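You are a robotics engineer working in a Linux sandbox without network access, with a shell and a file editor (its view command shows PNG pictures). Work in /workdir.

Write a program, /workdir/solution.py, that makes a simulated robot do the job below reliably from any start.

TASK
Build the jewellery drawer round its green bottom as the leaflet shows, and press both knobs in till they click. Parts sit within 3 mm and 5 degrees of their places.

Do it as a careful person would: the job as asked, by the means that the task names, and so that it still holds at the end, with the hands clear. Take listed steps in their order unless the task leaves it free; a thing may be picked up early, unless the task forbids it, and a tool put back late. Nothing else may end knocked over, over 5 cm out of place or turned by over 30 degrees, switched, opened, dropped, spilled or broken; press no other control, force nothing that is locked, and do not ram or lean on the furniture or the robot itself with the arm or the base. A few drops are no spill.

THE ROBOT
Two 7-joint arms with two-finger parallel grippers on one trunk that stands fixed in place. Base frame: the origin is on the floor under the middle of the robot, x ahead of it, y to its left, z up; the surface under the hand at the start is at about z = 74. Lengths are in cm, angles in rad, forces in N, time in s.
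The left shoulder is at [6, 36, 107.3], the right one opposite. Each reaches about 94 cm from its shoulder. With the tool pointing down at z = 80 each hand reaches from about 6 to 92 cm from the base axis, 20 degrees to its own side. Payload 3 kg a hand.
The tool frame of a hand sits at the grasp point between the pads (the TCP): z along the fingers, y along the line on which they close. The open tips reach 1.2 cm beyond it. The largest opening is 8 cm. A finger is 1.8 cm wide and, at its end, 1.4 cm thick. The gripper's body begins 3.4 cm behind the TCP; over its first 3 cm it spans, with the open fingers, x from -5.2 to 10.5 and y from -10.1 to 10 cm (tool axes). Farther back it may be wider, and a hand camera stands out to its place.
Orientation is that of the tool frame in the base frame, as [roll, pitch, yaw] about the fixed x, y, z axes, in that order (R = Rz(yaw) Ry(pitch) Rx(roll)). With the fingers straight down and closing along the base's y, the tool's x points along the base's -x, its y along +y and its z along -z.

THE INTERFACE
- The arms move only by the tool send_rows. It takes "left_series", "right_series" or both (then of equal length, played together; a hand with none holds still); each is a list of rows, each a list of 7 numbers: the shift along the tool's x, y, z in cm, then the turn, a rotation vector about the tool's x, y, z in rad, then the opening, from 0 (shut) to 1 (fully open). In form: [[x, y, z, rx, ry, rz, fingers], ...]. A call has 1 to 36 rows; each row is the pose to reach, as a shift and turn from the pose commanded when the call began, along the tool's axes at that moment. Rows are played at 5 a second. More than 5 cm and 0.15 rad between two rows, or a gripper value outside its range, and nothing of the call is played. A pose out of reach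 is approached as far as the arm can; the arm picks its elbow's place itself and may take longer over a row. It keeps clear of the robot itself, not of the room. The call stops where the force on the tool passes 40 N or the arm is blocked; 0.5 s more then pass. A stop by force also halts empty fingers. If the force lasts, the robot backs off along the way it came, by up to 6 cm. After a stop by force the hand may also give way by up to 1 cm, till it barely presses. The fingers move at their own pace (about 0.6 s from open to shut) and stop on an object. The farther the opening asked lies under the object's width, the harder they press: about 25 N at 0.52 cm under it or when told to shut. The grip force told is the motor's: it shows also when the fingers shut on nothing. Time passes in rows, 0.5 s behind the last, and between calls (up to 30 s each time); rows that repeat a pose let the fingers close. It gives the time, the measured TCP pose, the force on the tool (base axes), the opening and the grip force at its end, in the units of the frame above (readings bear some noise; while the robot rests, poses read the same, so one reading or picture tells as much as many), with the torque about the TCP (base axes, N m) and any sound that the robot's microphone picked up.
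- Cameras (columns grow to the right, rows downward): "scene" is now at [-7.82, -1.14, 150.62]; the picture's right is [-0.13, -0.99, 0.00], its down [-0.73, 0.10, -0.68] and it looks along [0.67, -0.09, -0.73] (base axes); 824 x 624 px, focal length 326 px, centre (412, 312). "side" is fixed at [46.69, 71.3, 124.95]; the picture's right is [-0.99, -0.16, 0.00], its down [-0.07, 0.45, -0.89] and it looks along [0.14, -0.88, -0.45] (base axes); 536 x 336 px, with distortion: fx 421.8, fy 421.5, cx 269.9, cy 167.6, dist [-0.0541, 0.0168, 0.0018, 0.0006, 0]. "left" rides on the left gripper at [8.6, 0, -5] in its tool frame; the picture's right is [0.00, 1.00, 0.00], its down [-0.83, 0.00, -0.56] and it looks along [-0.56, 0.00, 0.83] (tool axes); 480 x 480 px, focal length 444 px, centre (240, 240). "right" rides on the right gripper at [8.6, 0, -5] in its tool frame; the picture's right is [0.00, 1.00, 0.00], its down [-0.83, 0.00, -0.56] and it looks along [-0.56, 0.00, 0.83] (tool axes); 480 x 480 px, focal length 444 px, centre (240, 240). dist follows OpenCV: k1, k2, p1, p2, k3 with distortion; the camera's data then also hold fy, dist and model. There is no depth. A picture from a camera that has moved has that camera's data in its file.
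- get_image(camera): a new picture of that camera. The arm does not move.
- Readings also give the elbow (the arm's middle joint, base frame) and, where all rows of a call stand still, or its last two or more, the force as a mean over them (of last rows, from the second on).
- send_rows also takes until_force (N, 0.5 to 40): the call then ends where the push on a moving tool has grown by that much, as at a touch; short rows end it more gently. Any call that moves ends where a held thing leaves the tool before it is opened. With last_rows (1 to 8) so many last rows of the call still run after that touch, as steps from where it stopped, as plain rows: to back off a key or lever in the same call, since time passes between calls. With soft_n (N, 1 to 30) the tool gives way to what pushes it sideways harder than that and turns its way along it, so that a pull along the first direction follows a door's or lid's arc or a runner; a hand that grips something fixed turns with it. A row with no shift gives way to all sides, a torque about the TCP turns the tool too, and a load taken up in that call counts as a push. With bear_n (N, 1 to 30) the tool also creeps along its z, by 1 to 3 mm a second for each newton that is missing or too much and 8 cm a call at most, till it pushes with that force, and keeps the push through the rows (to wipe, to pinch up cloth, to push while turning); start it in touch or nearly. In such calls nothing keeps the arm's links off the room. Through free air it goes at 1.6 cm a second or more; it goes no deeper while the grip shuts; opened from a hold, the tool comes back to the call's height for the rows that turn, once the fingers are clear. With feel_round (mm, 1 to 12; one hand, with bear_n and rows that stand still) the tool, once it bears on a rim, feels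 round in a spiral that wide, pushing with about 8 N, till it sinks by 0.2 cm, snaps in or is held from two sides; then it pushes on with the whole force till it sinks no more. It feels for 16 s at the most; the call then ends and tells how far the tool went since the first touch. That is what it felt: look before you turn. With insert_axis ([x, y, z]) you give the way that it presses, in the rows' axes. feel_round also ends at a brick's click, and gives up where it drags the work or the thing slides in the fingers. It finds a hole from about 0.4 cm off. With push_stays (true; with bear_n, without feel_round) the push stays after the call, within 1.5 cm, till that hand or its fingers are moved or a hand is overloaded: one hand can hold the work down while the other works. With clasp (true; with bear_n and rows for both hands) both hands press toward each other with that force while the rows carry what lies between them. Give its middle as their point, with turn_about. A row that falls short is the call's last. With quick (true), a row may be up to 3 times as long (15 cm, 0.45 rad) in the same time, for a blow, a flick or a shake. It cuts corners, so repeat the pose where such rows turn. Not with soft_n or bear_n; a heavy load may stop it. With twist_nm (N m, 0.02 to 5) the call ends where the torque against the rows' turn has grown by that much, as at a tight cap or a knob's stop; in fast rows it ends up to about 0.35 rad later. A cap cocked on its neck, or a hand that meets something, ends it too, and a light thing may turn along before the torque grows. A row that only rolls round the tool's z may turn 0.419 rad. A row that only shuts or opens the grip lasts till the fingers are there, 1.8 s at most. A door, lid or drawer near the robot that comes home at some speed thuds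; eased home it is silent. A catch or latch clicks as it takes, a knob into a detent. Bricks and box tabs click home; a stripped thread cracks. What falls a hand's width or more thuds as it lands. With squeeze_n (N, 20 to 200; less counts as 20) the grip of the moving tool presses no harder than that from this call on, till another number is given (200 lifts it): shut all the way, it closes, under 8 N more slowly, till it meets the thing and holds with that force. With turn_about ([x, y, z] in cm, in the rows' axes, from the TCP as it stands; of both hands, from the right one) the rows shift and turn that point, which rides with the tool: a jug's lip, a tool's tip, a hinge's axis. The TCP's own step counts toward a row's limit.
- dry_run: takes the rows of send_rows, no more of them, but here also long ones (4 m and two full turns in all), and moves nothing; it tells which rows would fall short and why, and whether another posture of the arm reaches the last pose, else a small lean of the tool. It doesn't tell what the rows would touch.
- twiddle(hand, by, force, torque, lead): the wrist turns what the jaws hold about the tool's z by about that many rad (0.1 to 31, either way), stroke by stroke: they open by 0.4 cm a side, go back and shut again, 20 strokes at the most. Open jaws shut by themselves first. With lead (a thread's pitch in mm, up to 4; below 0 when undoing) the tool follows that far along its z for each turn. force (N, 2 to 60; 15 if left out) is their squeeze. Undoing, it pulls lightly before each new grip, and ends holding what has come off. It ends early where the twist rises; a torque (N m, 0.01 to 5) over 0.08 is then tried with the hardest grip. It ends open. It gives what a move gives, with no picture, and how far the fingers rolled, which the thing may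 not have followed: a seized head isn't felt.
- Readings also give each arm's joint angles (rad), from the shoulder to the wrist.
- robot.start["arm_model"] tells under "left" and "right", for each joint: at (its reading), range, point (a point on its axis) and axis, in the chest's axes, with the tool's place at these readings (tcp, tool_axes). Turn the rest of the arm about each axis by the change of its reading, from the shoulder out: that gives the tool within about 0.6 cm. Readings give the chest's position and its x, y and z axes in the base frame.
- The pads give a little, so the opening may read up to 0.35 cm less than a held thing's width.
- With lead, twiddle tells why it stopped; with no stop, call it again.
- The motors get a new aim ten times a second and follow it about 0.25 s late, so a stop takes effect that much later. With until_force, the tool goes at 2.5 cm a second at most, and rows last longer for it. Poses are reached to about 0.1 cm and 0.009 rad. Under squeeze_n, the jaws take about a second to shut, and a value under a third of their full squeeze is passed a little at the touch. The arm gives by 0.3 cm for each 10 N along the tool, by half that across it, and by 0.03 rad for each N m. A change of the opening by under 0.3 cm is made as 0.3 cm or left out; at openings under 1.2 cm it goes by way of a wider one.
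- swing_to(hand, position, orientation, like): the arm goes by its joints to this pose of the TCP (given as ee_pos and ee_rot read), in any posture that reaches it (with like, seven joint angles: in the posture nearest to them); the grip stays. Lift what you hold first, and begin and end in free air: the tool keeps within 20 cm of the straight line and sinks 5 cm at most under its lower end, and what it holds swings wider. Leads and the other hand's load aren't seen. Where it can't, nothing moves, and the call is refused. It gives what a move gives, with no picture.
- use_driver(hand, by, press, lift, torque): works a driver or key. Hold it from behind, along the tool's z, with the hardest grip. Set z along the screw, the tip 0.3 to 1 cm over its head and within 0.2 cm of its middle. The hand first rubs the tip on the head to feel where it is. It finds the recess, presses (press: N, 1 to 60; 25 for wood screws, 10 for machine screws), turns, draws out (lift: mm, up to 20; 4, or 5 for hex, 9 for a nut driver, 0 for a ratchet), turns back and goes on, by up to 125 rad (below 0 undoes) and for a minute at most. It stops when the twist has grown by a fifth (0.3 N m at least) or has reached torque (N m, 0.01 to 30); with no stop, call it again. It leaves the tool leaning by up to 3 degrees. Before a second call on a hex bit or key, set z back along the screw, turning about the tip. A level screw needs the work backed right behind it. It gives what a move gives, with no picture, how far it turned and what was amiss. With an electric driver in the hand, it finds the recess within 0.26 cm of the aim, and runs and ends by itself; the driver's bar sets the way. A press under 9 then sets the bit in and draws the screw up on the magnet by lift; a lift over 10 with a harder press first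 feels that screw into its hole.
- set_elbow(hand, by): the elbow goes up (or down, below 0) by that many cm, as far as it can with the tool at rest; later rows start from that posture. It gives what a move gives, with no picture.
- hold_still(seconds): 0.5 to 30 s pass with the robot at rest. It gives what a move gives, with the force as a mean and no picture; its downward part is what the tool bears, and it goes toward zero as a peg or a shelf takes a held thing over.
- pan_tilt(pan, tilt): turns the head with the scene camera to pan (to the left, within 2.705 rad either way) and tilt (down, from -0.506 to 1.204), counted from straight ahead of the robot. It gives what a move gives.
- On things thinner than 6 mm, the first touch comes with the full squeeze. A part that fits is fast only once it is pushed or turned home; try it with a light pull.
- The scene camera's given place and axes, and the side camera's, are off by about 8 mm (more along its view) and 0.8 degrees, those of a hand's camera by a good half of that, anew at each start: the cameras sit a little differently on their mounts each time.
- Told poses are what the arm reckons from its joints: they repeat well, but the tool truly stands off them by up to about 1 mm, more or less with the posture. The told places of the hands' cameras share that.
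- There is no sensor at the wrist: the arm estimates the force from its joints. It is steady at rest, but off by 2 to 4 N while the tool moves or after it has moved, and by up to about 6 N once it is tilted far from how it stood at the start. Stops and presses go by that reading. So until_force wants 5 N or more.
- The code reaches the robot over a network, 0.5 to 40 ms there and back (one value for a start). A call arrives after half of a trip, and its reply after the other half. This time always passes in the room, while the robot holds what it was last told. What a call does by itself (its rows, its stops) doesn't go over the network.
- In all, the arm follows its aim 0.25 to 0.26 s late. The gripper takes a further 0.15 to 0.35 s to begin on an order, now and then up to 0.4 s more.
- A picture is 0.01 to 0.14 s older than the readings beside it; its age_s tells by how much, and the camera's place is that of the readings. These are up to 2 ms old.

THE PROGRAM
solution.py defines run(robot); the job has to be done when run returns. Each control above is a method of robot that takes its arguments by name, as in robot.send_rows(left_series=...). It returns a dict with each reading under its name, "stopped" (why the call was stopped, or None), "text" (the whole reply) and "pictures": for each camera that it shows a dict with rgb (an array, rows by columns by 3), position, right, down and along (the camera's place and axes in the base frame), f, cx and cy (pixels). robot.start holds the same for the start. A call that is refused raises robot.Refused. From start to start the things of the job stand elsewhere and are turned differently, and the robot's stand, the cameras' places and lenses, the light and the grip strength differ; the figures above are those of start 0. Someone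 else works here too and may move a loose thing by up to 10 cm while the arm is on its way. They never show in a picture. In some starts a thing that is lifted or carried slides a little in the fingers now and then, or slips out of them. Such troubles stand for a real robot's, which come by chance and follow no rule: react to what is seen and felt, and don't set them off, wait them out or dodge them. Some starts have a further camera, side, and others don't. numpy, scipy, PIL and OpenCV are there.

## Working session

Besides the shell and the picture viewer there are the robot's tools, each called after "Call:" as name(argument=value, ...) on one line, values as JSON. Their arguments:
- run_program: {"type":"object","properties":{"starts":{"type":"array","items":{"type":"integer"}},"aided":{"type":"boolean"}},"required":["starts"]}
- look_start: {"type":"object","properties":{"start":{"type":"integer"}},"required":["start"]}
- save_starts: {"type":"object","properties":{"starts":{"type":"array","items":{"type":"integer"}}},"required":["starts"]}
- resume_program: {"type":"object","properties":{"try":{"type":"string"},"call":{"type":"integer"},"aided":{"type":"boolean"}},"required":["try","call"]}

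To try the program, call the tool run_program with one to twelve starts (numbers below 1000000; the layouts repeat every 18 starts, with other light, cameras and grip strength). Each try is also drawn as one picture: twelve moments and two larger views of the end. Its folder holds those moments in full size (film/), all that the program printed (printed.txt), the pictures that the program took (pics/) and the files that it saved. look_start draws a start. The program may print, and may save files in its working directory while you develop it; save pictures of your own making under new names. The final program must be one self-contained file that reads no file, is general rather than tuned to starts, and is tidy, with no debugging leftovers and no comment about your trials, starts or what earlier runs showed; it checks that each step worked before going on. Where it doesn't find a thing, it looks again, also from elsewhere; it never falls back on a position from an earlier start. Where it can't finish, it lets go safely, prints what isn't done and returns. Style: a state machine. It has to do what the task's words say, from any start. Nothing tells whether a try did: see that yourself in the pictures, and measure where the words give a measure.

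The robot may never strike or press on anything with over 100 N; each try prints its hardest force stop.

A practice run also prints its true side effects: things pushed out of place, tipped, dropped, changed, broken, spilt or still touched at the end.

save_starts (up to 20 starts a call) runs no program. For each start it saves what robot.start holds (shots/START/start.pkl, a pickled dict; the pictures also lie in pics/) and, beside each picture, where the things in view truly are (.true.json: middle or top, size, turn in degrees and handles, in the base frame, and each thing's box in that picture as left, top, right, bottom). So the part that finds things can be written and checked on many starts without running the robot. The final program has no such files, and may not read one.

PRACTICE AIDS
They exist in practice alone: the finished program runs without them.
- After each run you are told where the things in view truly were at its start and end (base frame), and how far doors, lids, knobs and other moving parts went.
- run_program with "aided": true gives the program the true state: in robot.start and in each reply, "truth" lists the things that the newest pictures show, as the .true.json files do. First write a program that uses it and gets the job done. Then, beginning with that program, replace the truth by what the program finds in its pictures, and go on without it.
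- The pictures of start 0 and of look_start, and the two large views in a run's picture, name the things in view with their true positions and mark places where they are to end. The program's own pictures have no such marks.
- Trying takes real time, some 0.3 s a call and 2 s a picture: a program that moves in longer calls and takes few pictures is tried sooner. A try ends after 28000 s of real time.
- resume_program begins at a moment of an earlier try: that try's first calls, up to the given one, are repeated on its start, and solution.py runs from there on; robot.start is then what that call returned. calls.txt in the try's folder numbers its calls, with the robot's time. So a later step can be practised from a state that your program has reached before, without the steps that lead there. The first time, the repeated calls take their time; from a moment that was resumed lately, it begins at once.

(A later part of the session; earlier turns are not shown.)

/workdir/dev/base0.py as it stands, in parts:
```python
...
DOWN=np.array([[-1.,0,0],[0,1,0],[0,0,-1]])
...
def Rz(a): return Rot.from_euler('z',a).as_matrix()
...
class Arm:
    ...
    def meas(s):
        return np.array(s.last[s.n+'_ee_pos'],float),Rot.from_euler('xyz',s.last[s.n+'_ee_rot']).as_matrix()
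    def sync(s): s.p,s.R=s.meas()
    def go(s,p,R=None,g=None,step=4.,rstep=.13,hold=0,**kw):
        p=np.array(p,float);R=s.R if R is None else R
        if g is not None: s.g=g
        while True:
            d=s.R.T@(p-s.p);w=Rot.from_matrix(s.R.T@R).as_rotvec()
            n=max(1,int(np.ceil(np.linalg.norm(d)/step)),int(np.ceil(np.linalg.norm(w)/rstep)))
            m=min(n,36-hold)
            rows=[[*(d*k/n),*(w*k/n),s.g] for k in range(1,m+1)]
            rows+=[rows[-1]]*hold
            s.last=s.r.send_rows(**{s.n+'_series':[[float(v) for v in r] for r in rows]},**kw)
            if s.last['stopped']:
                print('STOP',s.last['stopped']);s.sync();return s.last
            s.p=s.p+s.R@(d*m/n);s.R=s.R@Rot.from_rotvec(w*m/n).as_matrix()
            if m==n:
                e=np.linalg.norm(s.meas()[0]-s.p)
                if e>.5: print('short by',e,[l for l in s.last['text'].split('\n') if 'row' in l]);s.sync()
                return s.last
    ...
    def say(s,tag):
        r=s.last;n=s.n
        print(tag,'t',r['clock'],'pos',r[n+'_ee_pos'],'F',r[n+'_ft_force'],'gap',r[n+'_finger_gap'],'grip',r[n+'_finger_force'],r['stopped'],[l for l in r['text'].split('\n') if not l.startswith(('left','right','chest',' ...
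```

Call:
run_program(starts=[3])

```text
start 3: the program ran to its end; ended at 82 s after 67 calls; force stops 0; side effects: none; picture: runs/006_start3/film.png
truly, at the start (base frame, cm): lined drawer bottom middle [68.6, -4.4, 74.2], turned -86.0 degrees; drawer face middle [52.5, -5.4, 76.5], turned -88.0 degrees; drawer end middle [46.2, -7.0, 76.8], turned -90.0 degrees; drawer side middle [68.3, 14.5, 76.8], turned -90.0 degrees; short divider middle [68.3, 23.0, 75.6], turned -90.0 degrees; drawer side middle [68.3, 10.0, 76.8], turned -90.0 degrees; short divider middle [68.3, 18.8, 75.6], turned -90.0 degrees; long divider middle [55.8, 17.5, 75.6], turned -90.0 degrees; ring roll middle [69.8, -24.5, 75.4], turned 39.0 degrees; ring roll middle [71.9, -37.9, 75.4], turned -56.0 degrees; ring roll middle [68.5, -31.2, 75.4], turned -21.0 degrees; watch pillow middle [54.7, -39.1, 75.8], turned 51.0 degrees; small cover middle [51.9, -25.2, 74.5], turned -18.0 degrees; drawer pull middle [51.2, 16.1, 76.1], turned 120.0 degrees; small cover middle [45.5, -37.1, 74.5], turned -100.0 degrees; drawer pull middle [50.0, 11.2, 76.1], turned -20.0 degrees
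truly, at the end (base frame, cm): lined drawer bottom middle [66.0, -1.8, 74.2], turned -98.0 degrees; drawer face middle [52.5, -5.4, 76.5], turned -88.0 degrees; drawer end middle [46.2, -7.0, 76.8], turned -90.0 degrees; drawer side middle [68.3, 14.5, 76.8], turned -90.0 degrees; short divider middle [68.3, 23.0, 75.6], turned -90.0 degrees; drawer side middle [68.3, 10.0, 76.8], turned -90.0 degrees; short divider middle [68.3, 18.8, 75.6], turned -90.0 degrees; long divider middle [55.8, 17.5, 75.6], turned -90.0 degrees; ring roll middle [69.8, -24.5, 75.4], turned 39.0 degrees; ring roll middle [71.9, -37.9, 75.4], turned -56.0 degrees; ring roll middle [68.5, -31.2, 75.4], turned -21.0 degrees; watch pillow middle [54.7, -39.1, 75.8], turned 51.0 degrees; small cover middle [51.9, -25.2, 74.5], turned -18.0 degrees; drawer pull middle [51.2, 16.1, 76.1], turned 120.0 degrees; small cover middle [45.5, -37.1, 74.5], turned -100.0 degrees; drawer pull middle [50.0, 11.2, 76.1], turned -20.0 degrees
0.3   -0.8    3.134  3.476 -0.598]
  step [0.03, 0, 0] [-0.2   -0.2   -0.2    3.134  3.476 -0.598] [0.8, -1.5, 0.5]
  step [0, 0.03, 0] [ 0.2    0.5   -0.7    3.134  3.476 -0.598] [0.6, -0.3, -1.7]
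  step [-0.03, 0, 0] [-0.4    0.5   -0.5    3.134  3.476 -0.598] [1.5, -0.9, -0.5]
  step [0, -0.03, 0] [-0.6    0.3   -0.7    2.283 -4.725  0.411] [1.3, -2.1, 0.1]
  step [0, 0, -2] [-0.3    0.2   -0.7    0.12  -5.034  0.406] [3.0, -0.4, 0.2]
  step [0, 0, -2] [-0.3    0.1   -0.8    2.283 -4.725  0.411] [0.3, -1.6, -1.0]
  step [1, 0, 0] [-0.5    0.3   -0.9    0.12  -5.034  0.406] [1.7, -2.7, -1.5]
  step [0, 1, 0] [-0.4   -0.4   -0.6    0.12  -5.034  0.406] [1.3, -2.2, -1.1]
  step [0, 0, 2] [-0.7    0.4   -1.1    2.283 -4.725  0.411] [2.3, -1.2, -1.5]
  guarded [ 0.1    0.7   -0.2    0.12  -5.034  0.406] [0.4, -0.1, -1.6]
above t 66.2 pos [59.94, 5.01, 76.92] F [1.3, -1.3, -1.9] gap 0.0 grip 30.1 None []
STOP stopped in row 8 (left hand): the force on the tool changed by as much as was asked; the commanded pose now lies on the row's line, as far along as the tool got
touch t 68.4 pos [59.97, 4.95, 75.89] F [1.3, -2.3, -2.9] gap 0.0 grip 29.8 stopped in row 8 (left hand): the force on the tool changed by as much as was asked; the commanded pose now lies on the row's line, as far along as the tool got ["stopped in row 8 (left hand): the force on the tool changed by as much as was asked; the commanded pose now lies on the row's line, as far along as the tool got"]
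rest t 69.9 pos [59.98, 4.96, 75.9] F [1.4, -2.1, -2.7] gap 0.0 grip 30.2 None []
up t 70.7 pos [59.96, 5.02, 77.88] F [2.6, -2.3, -2.0] gap 0.0 grip 29.5 None []
STOP stopped in row 5 (left hand): the force on the tool changed by as much as was asked; the commanded pose now lies on the row's line, as far along as the tool got
touch bottom t 74.5 pos [68.61, -4.36, 75.72] F [1.2, -1.5, -0.8] gap 7.99 grip 0.2 stopped in row 5 (left hand): the force on the tool changed by as much as was asked; the commanded pose now lies on the row's line, as far along as the tool got ["stopped in row 5 (left hand): the force on the tool changed by as much as was asked; the commanded pose now lies on the row's line, as far along as the tool got"]
bear t 75.8 pos [68.64, -4.36, 75.71] F [-0.9, -0.4, 7.3] gap 7.99 grip 0.1 None []
drag t 80.3 pos [64.82, 0.17, 75.71] F [4.7, -10.0, 9.5] gap 7.96 grip 0.1 None []
short by 0.869597608092385 []
up t 81.6 pos [64.69, 0.64, 84.99] F [1.3, -1.3, -1.9] gap 7.99 grip 0.1 None []
```

```bash
cd /workdir; cat runs/006_start3/printed.txt | cut -c1-260
```

```text
arrive [-0.5   -0.3   -0.3    3.593 -0.001 -0.593]
  hold [-0.4    0.    -0.1    0.407 -0.    -0.593]
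  hold [-0.4    0.    -0.2    0.407 -0.    -0.593]
  hold [-0.4   -0.1   -0.2    0.407 -0.    -0.593]
  corr [ 0.7   -0.3    0.     0.407 -0.    -0.593]
  corr [-0.3   -0.1    0.     0.407 -0.    -0.593]
  corr [-0.3    0.    -0.1    0.407 -0.    -0.593]
  corr [ 0.1    0.4   -0.2    0.407 -0.    -0.593]
  step [0.03, 0, 0] [-0.2    0.2    0.     0.407 -0.    -0.593] [2.9, -0.3, -1.8]
  step [0, 0.03, 0] [ 0.     0.7    0.1    0.407 -0.    -0.593] [2.3, -0.6, -1.3]
  step [-0.03, 0, 0] [ 0.2    0.7    0.1    0.407 -0.    -0.593] [2.1, -0.5, -1.4]
  step [0, -0.03, 0] [ 0.2    1.     0.     0.407 -0.    -0.593] [2.2, -0.7, -1.4]
  step [0, 0, -2] [ 0.2    0.8   -0.4    0.407 -0.    -0.593] [2.0, -1.2, -2.7]
  step [0, 0, -2] [ 0.2    0.7    0.     0.407 -0.    -0.593] [1.2, -2.6, -0.7]
  step [1, 0, 0] [ 0.2    0.8    0.2    0.407 -0.    -0.593] [0.4, -1.8, 0.4]
  step [0, 1, 0] [ 0.5    0.5    0.4    0.407 -0.    -0.593] [1.0, -0.4, -1.2]
  step [0, 0, 2] [ 0.4    0.5   -0.4    0.407 -0.    -0.593] [3.1, -0.2, -0.6]
  guarded [ 0.2    0.6   -0.5    0.407 -0.    -0.593] [2.3, -1.8, 1.8]
arrive [-0.2    0.8   -0.9   -4.    -0.409 -0.592]
  hold [-0.1    0.3   -0.8   -4.003  1.585  2.404]
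  hold [-0.1    0.3   -0.7   -4.003  1.585  2.404]
  hold [-0.1    0.3   -0.8   -4.003  1.585  2.404]
  corr [ 0.1    0.     0.5    5.001 -0.58   3.406]
  corr [ 0.2    0.4    0.4   -4.001 -0.585 -5.591]
  corr [ 0.    -0.5    0.3    5.001 -0.583  2.406]
  corr [-0.2    0.6   -0.9   -4.001  0.585  2.406]
  step [0.03, 0, 0] [-0.5    0.6   -0.8   -4.001  0.585  2.406] [1.6, -2.0, -2.0]
  step [0, 0.03, 0] [-0.5    0.3   -0.8   -4.001  0.585  2.406] [1.7, -1.8, -1.8]
  step [-0.03, 0, 0] [-0.2    0.3   -0.8   -4.001  0.585  2.406] [1.6, -1.8, -1.9]
  step [0, -0.03, 0] [-0.2    0.6   -0.8   -4.001  0.585  2.406] [1.7, -1.8, -2.0]
  step [0, 0, -2] [ 0.     0.1   -0.2   -4.001  0.585  2.406] [1.8, -0.2, 0.1]
  step [0, 0, -2] [ 0.    -0.3   -0.5   -4.001  0.585  2.406] [3.2, -0.6, -1.4]
  step [1, 0, 0] [-0.4    0.    -0.2   -4.003  1.585  2.404] [0.9, -1.3, -1.5]
  step [0, 1, 0] [-0.1    0.2   -0.3   -4.001  0.585  2.406] [3.0, -1.0, -0.8]
  step [0, 0, 2] [-0.3    0.2   -0.9   -4.003  1.585  2.404] [0.9, -3.0, -2.8]
  guarded [ 0.3   -0.1   -0.3   -3.002  1.59   0.405] [0.2, -2.0, -1.2]
arrive [-0.8    0.3   -0.1    0.172  3.053 -5.594]
  hold [-0.8    0.2    0.1   -3.838  1.476 -1.589]
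  hold [-0.8    0.2    0.    -3.838  1.476 -1.589]
  hold [-0.8    0.2    0.    -3.838  1.476 -1.589]
  corr [ 0.     0.2   -0.1   -1.858  1.757 -1.591]
  corr [ 0.8   -0.4    0.1    2.281 -4.726 -0.589]
  corr [-0.2   -0.2    0.6    3.134  3.476 -0.598]
  corr [-0.7   -0.3   -0.8    3.134  3.476 -0.598]
  step [0.03, 0, 0] [-0.2   -0.2   -0.2    3.134  3.476 -0.598] [0.8, -1.5, 0.5]
  step [0, 0.03, 0] [ 0.2    0.5   -0.7    3.134  3.476 -0.598] [0.6, -0.3, -1.7]
  step [-0.03, 0, 0] [-0.4    0.5   -0.5    3.134  3.476 -0.598] [1.5, -0.9, -0.5]
  step [0, -0.03, 0] [-0.6    0.3   -0.7    2.283 -4.725  0.411] [1.3, -2.1, 0.1]
  step [0, 0, -2] [-0.3    0.2   -0.7    0.12  -5.034  0.406] [3.0, -0.4, 0.2]
  step [0, 0, -2] [-0.3    0.1   -0.8    2.283 -4.725  0.411] [0.3, -1.6, -1.0]
  step [1, 0, 0] [-0.5    0.3   -0.9    0.12  -5.034  0.406] [1.7, -2.7, -1.5]
  step [0, 1, 0] [-0.4   -0.4   -0.6    0.12  -5.034  0.406] [1.3, -2.2, -1.1]
  step [0, 0, 2] [-0.7    0.4   -1.1    2.283 -4.725  0.411] [2.3, -1.2, -1.5]
  guarded [ 0.1    0.7   -0.2    0.12  -5.034  0.406] [0.4, -0.1, -1.6]
above t 66.2 pos [59.94, 5.01, 76.92] F [1.3, -1.3, -1.9] gap 0.0 grip 30.1 None []
STOP stopped in row 8 (left hand): the force on the tool changed by as much as was asked; the commanded pose now lies on the row's line, as far along as the tool got
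touch t 68.4 pos [59.97, 4.95, 75.89] F [1.3, -2.3, -2.9] gap 0.0 grip 29.8 stopped in row 8 (left hand): the force on the tool changed by as much as was asked; the commanded pose now lies on the row's line, as far along as the tool got ["stopped in row 8 (lef
rest t 69.9 pos [59.98, 4.96, 75.9] F [1.4, -2.1, -2.7] gap 0.0 grip 30.2 None []
up t 70.7 pos [59.96, 5.02, 77.88] F [2.6, -2.3, -2.0] gap 0.0 grip 29.5 None []
STOP stopped in row 5 (left hand): the force on the tool changed by as much as was asked; the commanded pose now lies on the row's line, as far along as the tool got
touch bottom t 74.5 pos [68.61, -4.36, 75.72] F [1.2, -1.5, -0.8] gap 7.99 grip 0.2 stopped in row 5 (left hand): the force on the tool changed by as much as was asked; the commanded pose now lies on the row's line, as far along as the tool got ["stopped in ro
bear t 75.8 pos [68.64, -4.36, 75.71] F [-0.9, -0.4, 7.3] gap 7.99 grip 0.1 None []
drag t 80.3 pos [64.82, 0.17, 75.71] F [4.7, -10.0, 9.5] gap 7.96 grip 0.1 None []
short by 0.869597608092385 []
up t 81.6 pos [64.69, 0.64, 84.99] F [1.3, -1.3, -1.9] gap 7.99 grip 0.1 None []
```

```bash
cd /workdir
cat > dev/ex5.py <<'EOF'
def run(robot):
    L=Arm(robot,'left');R=Arm(robot,'right')
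    np.set_printoptions(precision=2,suppress=True,linewidth=150)
    def err(A,p,Q):
        m,M=A.meas();return np.r_[(m-p)*10,Rot.from_matrix(M@Q.T).as_rotvec()*1000]
    def bottom():
        t=[t for t in robot.get_image(camera='scene')['truth'] if 'bottom' in t['name']]
        return (t[0]['centre'],t[0]['yaw']) if t else None
    b0=bottom();print(b0)
    R.go([42,-48,108])
    rng=np.random.default_rng(0)
    def send(rows):
        L.last=robot.send_rows(left_series=[[float(v) for v in r]+[1.] for r in rows])
    out={}
    for p,yaw in [([65,-2,86],0),([55,15,86],-1.57),([62,-5,86],-3.0)]:
        p=np.array(p,float);Q=Rz(yaw)@DOWN
        L.go(p,Q,hold=2)
        for rep in range(3):
          for mode in ('plain','slow','dither','dither2','hold'):
            d=np.r_[rng.normal(size=3)*.5,rng.normal(size=3)*.02]
            send([d/2,d])
            back=np.r_[-Rot.from_rotvec(d[3:]).inv().apply(d[:3]),-d[3:]]
            if mode=='plain': rows=[back,back,back]
            elif mode=='hold': rows=[back]*10
            elif mode=='slow': rows=[back*(1-.6**k) for k in range(1,14)]+[back]
            else:
                amp=np.array([.12,.12,.12,.012,.012,.012])*(1 if mode=='dither' else .5)
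                rows=[back]+[back+amp*(1-k/16)*np.cos(k*np.pi/2+np.array([0,1.57,.7,2.2,.3,1.2])) for k in range(17)]
            send(rows);out.setdefault(mode,[]).append(err(L,p,Q))
        for gain in (.5,):
            for k in range(8):
                e=err(L,p,Q);print('  int',e);send([np.r_[Q.T@e[:3]*-.1*gain,Q.T@e[3:]*-.001*gain]]*2)
        L.sync()
    for m,v in out.items(): v=np.array(v);print(m,'mean',v.mean(0),'rms',np.sqrt((v**2).mean(0)))
    c=np.array(b0[0])
    for N,d in [(6,[-3,0]),(12,[0,-4]),(4,[0,4]),(8,[2,-2])]:
        L.go([c[0],c[1],80],DOWN,g=.5);L.go([c[0],c[1],76.2],hold=1);L.go([c[0],c[1],74],step=.2,until_force=6)
        rows=[[0,0,0,0,0,0,.5]]*3+[[-d[0]*k/12,d[1]*k/12,0,0,0,0,.5] for k in range(1,13)]
        L.last=robot.send_rows(left_series=rows,bear_n=N);L.say('drag');L.sync()
        L.go(L.p+[0,0,10]);L.go([50,35,100]);b=bottom();print(N,d,np.array(b[0])-c,b[1]);c=np.array(b[0])
EOF
sed -i "s/print('STOP',s.last\['stopped'\]);//; s/,r\['stopped'\],\[l for/,[l[:90] for/" dev/base0.py
cat dev/base0.py dev/ex5.py > solution.py
```

```text
(no output)
```

Call:
run_program(starts=[14], aided=true)

```text
start 14: the program crashed; ended at 0 s after 2 calls; force stops 0; side effects: none; picture: runs/007_start14/film.png
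truly, at the start (base frame, cm): lined drawer bottom middle [64.6, -4.6, 74.2], turned -94.0 degrees; drawer face middle [50.9, -1.9, 76.5], turned -93.0 degrees; drawer end middle [41.2, -2.0, 76.8], turned -90.0 degrees; drawer side middle [63.3, 19.5, 76.8], turned -90.0 degrees; short divider middle [63.3, 28.0, 75.6], turned -90.0 degrees; drawer side middle [63.3, 15.0, 76.8], turned -90.0 degrees; short divider middle [63.3, 23.8, 75.6], turned -90.0 degrees; long divider middle [50.8, 22.5, 75.6], turned -90.0 degrees; ring roll middle [62.9, -26.5, 75.4], turned -91.0 degrees; ring roll middle [83.0, -31.8, 75.4], turned -73.0 degrees; ring roll middle [64.0, -33.9, 75.4], turned -176.0 degrees; watch pillow middle [43.7, -24.8, 75.8], turned -1.0 degrees; small cover middle [53.6, -19.9, 74.5], turned -96.0 degrees; drawer pull middle [45.7, 27.0, 76.1], turned -47.0 degrees; small cover middle [42.8, -35.1, 74.5], turned 70.0 degrees; drawer pull middle [45.1, 13.4, 76.1], turned 88.0 degrees
truly, at the end (base frame, cm): lined drawer bottom middle [64.6, -4.6, 74.2], turned -94.0 degrees; drawer face middle [50.9, -1.9, 76.5], turned -93.0 degrees; drawer end middle [41.2, -2.0, 76.8], turned -90.0 degrees; drawer side middle [63.3, 19.5, 76.8], turned -90.0 degrees; short divider middle [63.3, 28.0, 75.6], turned -90.0 degrees; drawer side middle [63.3, 15.0, 76.8], turned -90.0 degrees; short divider middle [63.3, 23.8, 75.6], turned -90.0 degrees; long divider middle [50.8, 22.5, 75.6], turned -90.0 degrees; ring roll middle [62.9, -26.5, 75.4], turned -91.0 degrees; ring roll middle [83.0, -31.8, 75.4], turned -73.0 degrees; ring roll middle [64.0, -33.9, 75.4], turned -176.0 degrees; watch pillow middle [43.7, -24.8, 75.8], turned -1.0 degrees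; small cover middle [53.6, -19.9, 74.5], turned -96.0 degrees; drawer pull middle [45.7, 27.0, 76.1], turned -47.0 degrees; small cover middle [42.8, -35.1, 74.5], turned 70.0 degrees; drawer pull middle [45.1, 13.4, 76.1], turned 88.0 degrees
([64.6, -4.6, 74.2], -94.0)
Traceback (most recent call last):
  File "solution.py", line 60, in run
    R.go([42,-48,108])
    ~~~~^^^^^^^^^^^^^^
  File "solution.py", line 25, in go
    s.last=s.r.send_rows(**{s.n+'_series':[[float(v) for v in r] for r in rows]},**kw)
           ~~~~~~~~~~~~~^^^^^^^^^^^^^^^^^^^^^^^^^^^^^^^^^^^^^^^^^^^^^^^^^^^^^^^^^^^^^^
Refused: 1.00125 is not a number from 0 to 1
```

```bash
cd /workdir; head -12 runs/007_start14/printed.txt | cut -c1-200
```

```text
([64.6, -4.6, 74.2], -94.0)
Traceback (most recent call last):
  File "solution.py", line 60, in run
    R.go([42,-48,108])
    ~~~~^^^^^^^^^^^^^^
  File "solution.py", line 25, in go
    s.last=s.r.send_rows(**{s.n+'_series':[[float(v) for v in r] for r in rows]},**kw)
           ~~~~~~~~~~~~~^^^^^^^^^^^^^^^^^^^^^^^^^^^^^^^^^^^^^^^^^^^^^^^^^^^^^^^^^^^^^^
```

```bash
cd /workdir && ls -la . dev runs && cat dev/base0.py && cat dev/ex5.py
```

```text
.:
total 44
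drwxr-xr-x  8 agent agent 4096 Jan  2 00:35 .
drwxr-xr-x 22 root  root  4096 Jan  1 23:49 ..
drwxr-xr-x  2 agent agent 4096 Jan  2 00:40 dev
drwxr-xr-x  2 agent agent 4096 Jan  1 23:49 pics
drwxr-xr-x  8 agent agent 4096 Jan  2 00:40 runs
drwxr-xr-x 20 agent agent 4096 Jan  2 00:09 shots
-rw-r--r--  1 agent agent 4948 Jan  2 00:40 solution.py
drwxr-xr-x  3 agent agent 4096 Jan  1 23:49 start0
drwxr-xr-x  2 agent agent 4096 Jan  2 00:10 tmp

dev:
total 52
drwxr-xr-x 2 agent agent 4096 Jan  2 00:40 .
drwxr-xr-x 8 agent agent 4096 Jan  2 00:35 ..
-rw-r--r-- 1 agent agent 3017 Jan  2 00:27 ba.py
-rw-r--r-- 1 agent agent 2731 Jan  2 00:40 base0.py
-rw-r--r-- 1 agent agent  341 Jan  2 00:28 cal3.pkl
-rw-r--r-- 1 agent agent  596 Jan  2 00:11 ex1.py
-rw-r--r-- 1 agent agent 2752 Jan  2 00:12 ex2.py
-rw-r--r-- 1 agent agent 2531 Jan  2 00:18 ex3.py
-rw-r--r-- 1 agent agent 1519 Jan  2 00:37 ex4.py
-rw-r--r-- 1 agent agent 2217 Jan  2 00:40 ex5.py
-rw-r--r-- 1 agent agent 1044 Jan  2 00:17 layouts.py
-rw-r--r-- 1 agent agent 1629 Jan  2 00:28 meas.py
-rw-r--r-- 1 agent agent  830 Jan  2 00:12 mont.py

runs:
total 32
drwxr-xr-x 8 agent agent 4096 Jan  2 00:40 .
drwxr-xr-x 8 agent agent 4096 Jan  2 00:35 ..
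drwxr-xr-x 3 agent agent 4096 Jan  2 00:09 002_start1
drwxr-xr-x 4 agent agent 4096 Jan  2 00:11 003_start3
drwxr-xr-x 4 agent agent 4096 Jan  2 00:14 004_start3
drwxr-xr-x 4 agent agent 4096 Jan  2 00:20 005_start3
drwxr-xr-x 4 agent agent 4096 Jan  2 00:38 006_start3
drwxr-xr-x 4 agent agent 4096 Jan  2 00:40 007_start14
import numpy as np, cv2, pickle, time
from scipy.spatial.transform import Rotation as Rot
DOWN=np.array([[-1.,0,0],[0,1,0],[0,0,-1]])
CAM_P=np.array([8.6,0,-5.])
a=np.arctan2(.5625,.8268)
CAM_R=np.array([[0,1,0],[-np.cos(a),0,-np.sin(a)],[-np.sin(a),0,np.cos(a)]]).T
def Rz(a): return Rot.from_euler('z',a).as_matrix()
def Ry(a): return Rot.from_euler('y',a).as_matrix()
def Rx(a): return Rot.from_euler('x',a).as_matrix()
class Arm:
    def __init__(s,robot,name):
        s.r=robot;s.n=name;s.last=robot.start;s.sync();s.g=robot.start[name+'_finger_gap']/8
    def meas(s):
        return np.array(s.last[s.n+'_ee_pos'],float),Rot.from_euler('xyz',s.last[s.n+'_ee_rot']).as_matrix()
    def sync(s): s.p,s.R=s.meas()
    def go(s,p,R=None,g=None,step=4.,rstep=.13,hold=0,**kw):
        p=np.array(p,float);R=s.R if R is None else R
        if g is not None: s.g=g
        while True:
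            d=s.R.T@(p-s.p);w=Rot.from_matrix(s.R.T@R).as_rotvec()
            n=max(1,int(np.ceil(np.linalg.norm(d)/step)),int(np.ceil(np.linalg.norm(w)/rstep)))
            m=min(n,36-hold)
            rows=[[*(d*k/n),*(w*k/n),s.g] for k in range(1,m+1)]
            rows+=[rows[-1]]*hold
            s.last=s.r.send_rows(**{s.n+'_series':[[float(v) for v in r] for r in rows]},**kw)
            if s.last['stopped']:
                s.sync();return s.last
            s.p=s.p+s.R@(d*m/n);s.R=s.R@Rot.from_rotvec(w*m/n).as_matrix()
            if m==n:
                e=np.linalg.norm(s.meas()[0]-s.p)
                if e>.5: print('short by',e,[l for l in s.last['text'].split('\n') if 'row' in l]);s.sync()
                return s.last
    def campose(s,target,dist,yaw=0.,tilt=0.):
        al=Rz(yaw)@np.array([np.sin(tilt),0,-np.cos(tilt)]);ri=Rz(yaw)@np.array([0,1.,0]);do=np.cross(al,ri)
        R=np.array([ri,do,al]).T@CAM_R.T
        return np.array(target)-dist*al-R@CAM_P,R
    def snap(s,name):
        r=s.r.get_image(camera=s.n);p=r['pictures'][s.n]
        p['tool']=s.meas();p['q']=s.last[s.n+'_joint angles'];p['hand']=s.n;p['gap']=s.last[s.n+'_finger_gap'];p['truth']=r.get('truth')
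        pickle.dump(p,open(name+'.pkl','wb'));cv2.imwrite(name+'.png',p['rgb'][...,::-1]);return p

    def view(A,tg,d,yaw,tilt,name,safe=88):
        p,Q=A.campose(tg,d,yaw,tilt)
        if p[2]<81.5: print('low',name,p);return
        if A.p[2]<safe: A.go([A.p[0],A.p[1],safe])
        if p[2]<safe: A.go([p[0],p[1],safe],Q)
        A.go(p,Q,hold=2);A.snap(name)
    def say(s,tag):
        r=s.last;n=s.n
        print(tag,'t',r['clock'],'pos',r[n+'_ee_pos'],'F',r[n+'_ft_force'],'gap',r[n+'_finger_gap'],'grip',r[n+'_finger_force'],[l[:90] for l in r['text'].split('\n') if not l.startswith(('left','right','chest','head','clock'))])
def run(robot):
    L=Arm(robot,'left');R=Arm(robot,'right')
    np.set_printoptions(precision=2,suppress=True,linewidth=150)
    def err(A,p,Q):
        m,M=A.meas();return np.r_[(m-p)*10,Rot.from_matrix(M@Q.T).as_rotvec()*1000]
    def bottom():
        t=[t for t in robot.get_image(camera='scene')['truth'] if 'bottom' in t['name']]
        return (t[0]['centre'],t[0]['yaw']) if t else None
    b0=bottom();print(b0)
    R.go([42,-48,108])
    rng=np.random.default_rng(0)
    def send(rows):
        L.last=robot.send_rows(left_series=[[float(v) for v in r]+[1.] for r in rows])
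    out={}
    for p,yaw in [([65,-2,86],0),([55,15,86],-1.57),([62,-5,86],-3.0)]:
        p=np.array(p,float);Q=Rz(yaw)@DOWN
        L.go(p,Q,hold=2)
        for rep in range(3):
          for mode in ('plain','slow','dither','dither2','hold'):
            d=np.r_[rng.normal(size=3)*.5,rng.normal(size=3)*.02]
            send([d/2,d])
            back=np.r_[-Rot.from_rotvec(d[3:]).inv().apply(d[:3]),-d[3:]]
            if mode=='plain': rows=[back,back,back]
            elif mode=='hold': rows=[back]*10
            elif mode=='slow': rows=[back*(1-.6**k) for k in range(1,14)]+[back]
            else:
                amp=np.array([.12,.12,.12,.012,.012,.012])*(1 if mode=='dither' else .5)
                rows=[back]+[back+amp*(1-k/16)*np.cos(k*np.pi/2+np.array([0,1.57,.7,2.2,.3,1.2])) for k in range(17)]
            send(rows);out.setdefault(mode,[]).append(err(L,p,Q))
        for gain in (.5,):
            for k in range(8):
                e=err(L,p,Q);print('  int',e);send([np.r_[Q.T@e[:3]*-.1*gain,Q.T@e[3:]*-.001*gain]]*2)
        L.sync()
    for m,v in out.items(): v=np.array(v);print(m,'mean',v.mean(0),'rms',np.sqrt((v**2).mean(0)))
    c=np.array(b0[0])
    for N,d in [(6,[-3,0]),(12,[0,-4]),(4,[0,4]),(8,[2,-2])]:
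        L.go([c[0],c[1],80],DOWN,g=.5);L.go([c[0],c[1],76.2],hold=1);L.go([c[0],c[1],74],step=.2,until_force=6)
        rows=[[0,0,0,0,0,0,.5]]*3+[[-d[0]*k/12,d[1]*k/12,0,0,0,0,.5] for k in range(1,13)]
        L.last=robot.send_rows(left_series=rows,bear_n=N);L.say('drag');L.sync()
        L.go(L.p+[0,0,10]);L.go([50,35,100]);b=bottom();print(N,d,np.array(b[0])-c,b[1]);c=np.array(b[0])
```

```bash
cd /workdir && cat dev/ba.py && cat dev/meas.py && cat dev/layouts.py && cat dev/mont.py
```

```text
import pickle,glob,sys,numpy as np,cv2
from scipy.spatial.transform import Rotation as Rot
from scipy.optimize import least_squares
def load(f): return pickle.load(open(f,'rb'))
def camR(p):
    M=np.array([p['right'],p['down'],p['along']]).T;u,_,v=np.linalg.svd(M);return u@v
def run(hand,names):
    P=[load(n) for n in names]
    X=[(p['tool'][1].T@(p['position']-p['tool'][0]),Rot.from_matrix(p['tool'][1].T@camR(p)).as_rotvec()) for p in P]
    print(hand,'told cam in tool',np.mean([x[0] for x in X],0),np.std([x[0] for x in X],0),np.mean([x[1] for x in X],0),np.std([x[1] for x in X],0))
    sift=cv2.SIFT_create(contrastThreshold=.02)
    mask=np.full((480,480),255,np.uint8);mask[360:,:95]=0;mask[360:,385:]=0
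    K=[sift.detectAndCompute(cv2.cvtColor(p['rgb'],cv2.COLOR_RGB2GRAY),mask) for p in P]
    M=[]
    for i in range(len(P)):
        for j in range(i):
            m=cv2.BFMatcher().knnMatch(K[i][1],K[j][1],k=2)
            for a,b in m:
                if a.distance<.7*b.distance: M.append((i,j,*K[i][0][a.queryIdx].pt,*K[j][0][a.trainIdx].pt))
    M=np.array(M);I=M[:,0].astype(int);J=M[:,1].astype(int)
    R0=np.array([camR(p) for p in P]);C0=np.array([p['position'] for p in P]);n=len(P)
    def res(x,sel):
        e=x[9:].reshape(n,6)
        R=Rot.from_rotvec(e[:,3:]*.001).as_matrix()@R0@Rot.from_rotvec(x[3:6]).as_matrix();C=C0+R0@x[:3]+e[:,:3]*.04
        f=444+x[6];c=239.75+x[7:9]
        a=np.einsum('nij,nj->ni',R[I[sel]],np.c_[(M[sel,2:4]-c)/f,np.ones(sel.sum())]);b=np.einsum('nij,nj->ni',R[J[sel]],np.c_[(M[sel,4:6]-c)/f,np.ones(sel.sum())])
        t=C[I[sel]]-C[J[sel]];t/=np.linalg.norm(t,axis=1)[:,None]
        na=np.cross(t,a);nb=np.cross(t,b)
        return (na*b).sum(1)/np.sqrt((na**2).sum(1)+(nb**2).sum(1))*444/.3
    x=np.zeros(9+6*n);al=np.ones(len(M),bool)
    for th,w in[(40,30),(8,3),(3,1),(3,1)]:
        sel=np.abs(res(x,al))<th
        def F(x):
            r=res(x,sel);return np.r_[np.sign(r)*np.sqrt(2*np.log1p(r*r/2)),x[9:]*w,x[6:9]*PW]
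        s=least_squares(F,x);x=s.x
    sd=np.sqrt(np.diag(np.linalg.inv(s.jac.T@s.jac)))
    np.set_printoptions(precision=4,suppress=True)
    print(len(M),sel.sum(),'rms px',res(x,sel).std()*.3);print(x[:9]);print(sd[:9]);print('pose dev',x[9:].reshape(n,6).std(0)*[.04,.04,.04,.001,.001,.001])
    return x[:9]
if __name__=='__main__':
  D='runs/005_start3/'
  for PW in (.01,100):
    xr=run('right',sorted(glob.glob(D+'Rcal*.pkl'))+[D+n+'.pkl' for n in('roll_top','pil_top','cov_top','jig_top','knob_top','fe_top0','bot_top','bot_top2')]+glob.glob('runs/004_start3/l[89]*.pkl')+['runs/003_start3/leaf_all.pkl']+['runs/004_start3/'+n+'.pkl' for n in ('labove','lfinal','l10','roll_end','roll_side','bot_a','faceend_front')])
    xl=run('left',sorted(glob.glob(D+'Lcal*.pkl'))+glob.glob(D+'side_top*.pkl')+[D+n+'.pkl' for n in('sd_top2','ld_top0','ld_top1','pull_top')]+['runs/004_start3/'+n+'.pkl' for n in ('side_front','pull_a','l6','l11','l7')])
  pickle.dump({'left':xl,'right':xr},open('dev/cal3.pkl','wb'))
import pickle,numpy as np,cv2,sys
sys.path.insert(0,'/workdir/dev')
from scipy.spatial.transform import Rotation as Rot
from mont import mont
CAL=pickle.load(open('/workdir/dev/cal3.pkl','rb'))
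def Rz(a): return Rot.from_euler('z',a,degrees=True).as_matrix()
def cam(name,hand=None):
    import glob
    f=(glob.glob(f'/workdir/runs/00[345]_start3/{name}.pkl')+glob.glob(f'/workdir/runs/0*_start3/{name}.pkl'))[0]
    p=pickle.load(open(f,'rb'));h=p.get('hand',hand)
    M=np.array([p['right'],p['down'],p['along']]).T;u,_,v=np.linalg.svd(M);R=u@v;x=CAL[h]
    p['C']=p['position']+R@x[:3];p['R']=R@Rot.from_rotvec(x[3:6]).as_matrix();return p
def proj(p,P):
    q=(P-p['C'])@p['R'];return 239.5+444*q[...,:2]/q[...,2:]
def plane(p,o,ex,ey,xr,yr,s=100,gain=1,tick=.5):
    X,Y=np.meshgrid(np.arange(xr[0],xr[1],1/s),np.arange(yr[1],yr[0],-1/s))
    uv=proj(p,np.array(o)+X[...,None]*ex+Y[...,None]*ey).astype('f4')
    im=cv2.remap(p['rgb'],uv[...,0],uv[...,1],cv2.INTER_CUBIC)[...,::-1]
    im=(255*(im/255.)**(1/gain)).astype(np.uint8).copy()
    for x in np.arange(np.ceil(xr[0]/tick)*tick,xr[1],tick):
        for y in np.arange(np.ceil(yr[0]/tick)*tick,yr[1],tick):
            cv2.drawMarker(im,(int(round((x-xr[0])*s)),int(round((yr[1]-y)*s))),(255,255,0),cv2.MARKER_CROSS,5,1)
        cv2.putText(im,'%g'%round(x,2),(int((x-xr[0])*s)-12,im.shape[0]-4),0,.35,(0,255,255),1)
    for y in np.arange(np.ceil(yr[0]/tick)*tick,yr[1],tick): cv2.putText(im,'%g'%round(y,2),(2,int((yr[1]-y)*s)+4),0,.35,(0,255,255),1)
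    return im
def top(p,c,yaw,z,xr,yr,**k):
    R=Rz(yaw);return plane(p,[c[0],c[1],z],R[:,0],R[:,1],xr,yr,**k)
import json,glob,numpy as np
def things(s):
    seen={}
    for f in glob.glob(f'/workdir/shots/{s}/pics/*.true.json'):
        for t in json.load(open(f))['things']:
            seen[(t['name'],tuple(t['centre']))]=t
    return [seen[k] for k in sorted(seen)]
if __name__=='__main__':
  for s in range(18):
    T=things(s)
    g=lambda n:[t for t in T if t['name']==n]
    e=g('drawer end')[0]['centre'];b=g('lined drawer bottom')[0];f=g('drawer face')[0]
    dl=lambda t:np.hypot(t['centre'][0]-6,t['centre'][1]-36);dr=lambda t:np.hypot(t['centre'][0]-6,t['centre'][1]+36)
    print(s,len(T),'end',e[:2],'bot',np.round(np.array(b['centre'][:2])-e[:2],1),b['yaw'],'L%.0f R%.0f'%(dl(b),dr(b)),'face',np.round(np.array(f['centre'][:2])-e[:2],1),f['yaw'],
      'sd L%.0f R%.0f'%(dl(g('short divider')[-1]),dr(g('short divider')[-1])),'maxR %.0f'%max(dr(t) for t in T if t['name'] in('ring roll','watch pillow','small cover')),'pull',[(round(dl(t)),round(dr(t))) for t in g('drawer pull')],{t['foot_top_z'][0] for t in T},{t['tilt'] for t in T})
import sys,cv2,numpy as np
def mont(files,out,cols=3,scale=1.0,flip=False,label=True):
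    ims=[]
    for f in files:
        im=cv2.imread(f) if isinstance(f,str) else f
        if flip: im=im[::-1,::-1]
        im=cv2.resize(im,None,fx=scale,fy=scale,interpolation=cv2.INTER_CUBIC if scale>1 else cv2.INTER_AREA)
        if label and isinstance(f,str): cv2.putText(im,f.split('/')[-1][:-4],(4,14),0,.5,(0,255,255),1)
        ims.append(im)
    h=max(i.shape[0] for i in ims);w=max(i.shape[1] for i in ims)
    rows=(len(ims)+cols-1)//cols
    W=np.zeros((rows*h,min(cols,len(ims))*w,3),np.uint8)
    for k,i in enumerate(ims): W[k//cols*h:k//cols*h+i.shape[0],k%cols*w:k%cols*w+i.shape[1]]=i
    cv2.imwrite(out,W)
if __name__=='__main__':
    mont(sys.argv[5:],sys.argv[1],int(sys.argv[2]),float(sys.argv[3]),sys.argv[4]=='f')
```

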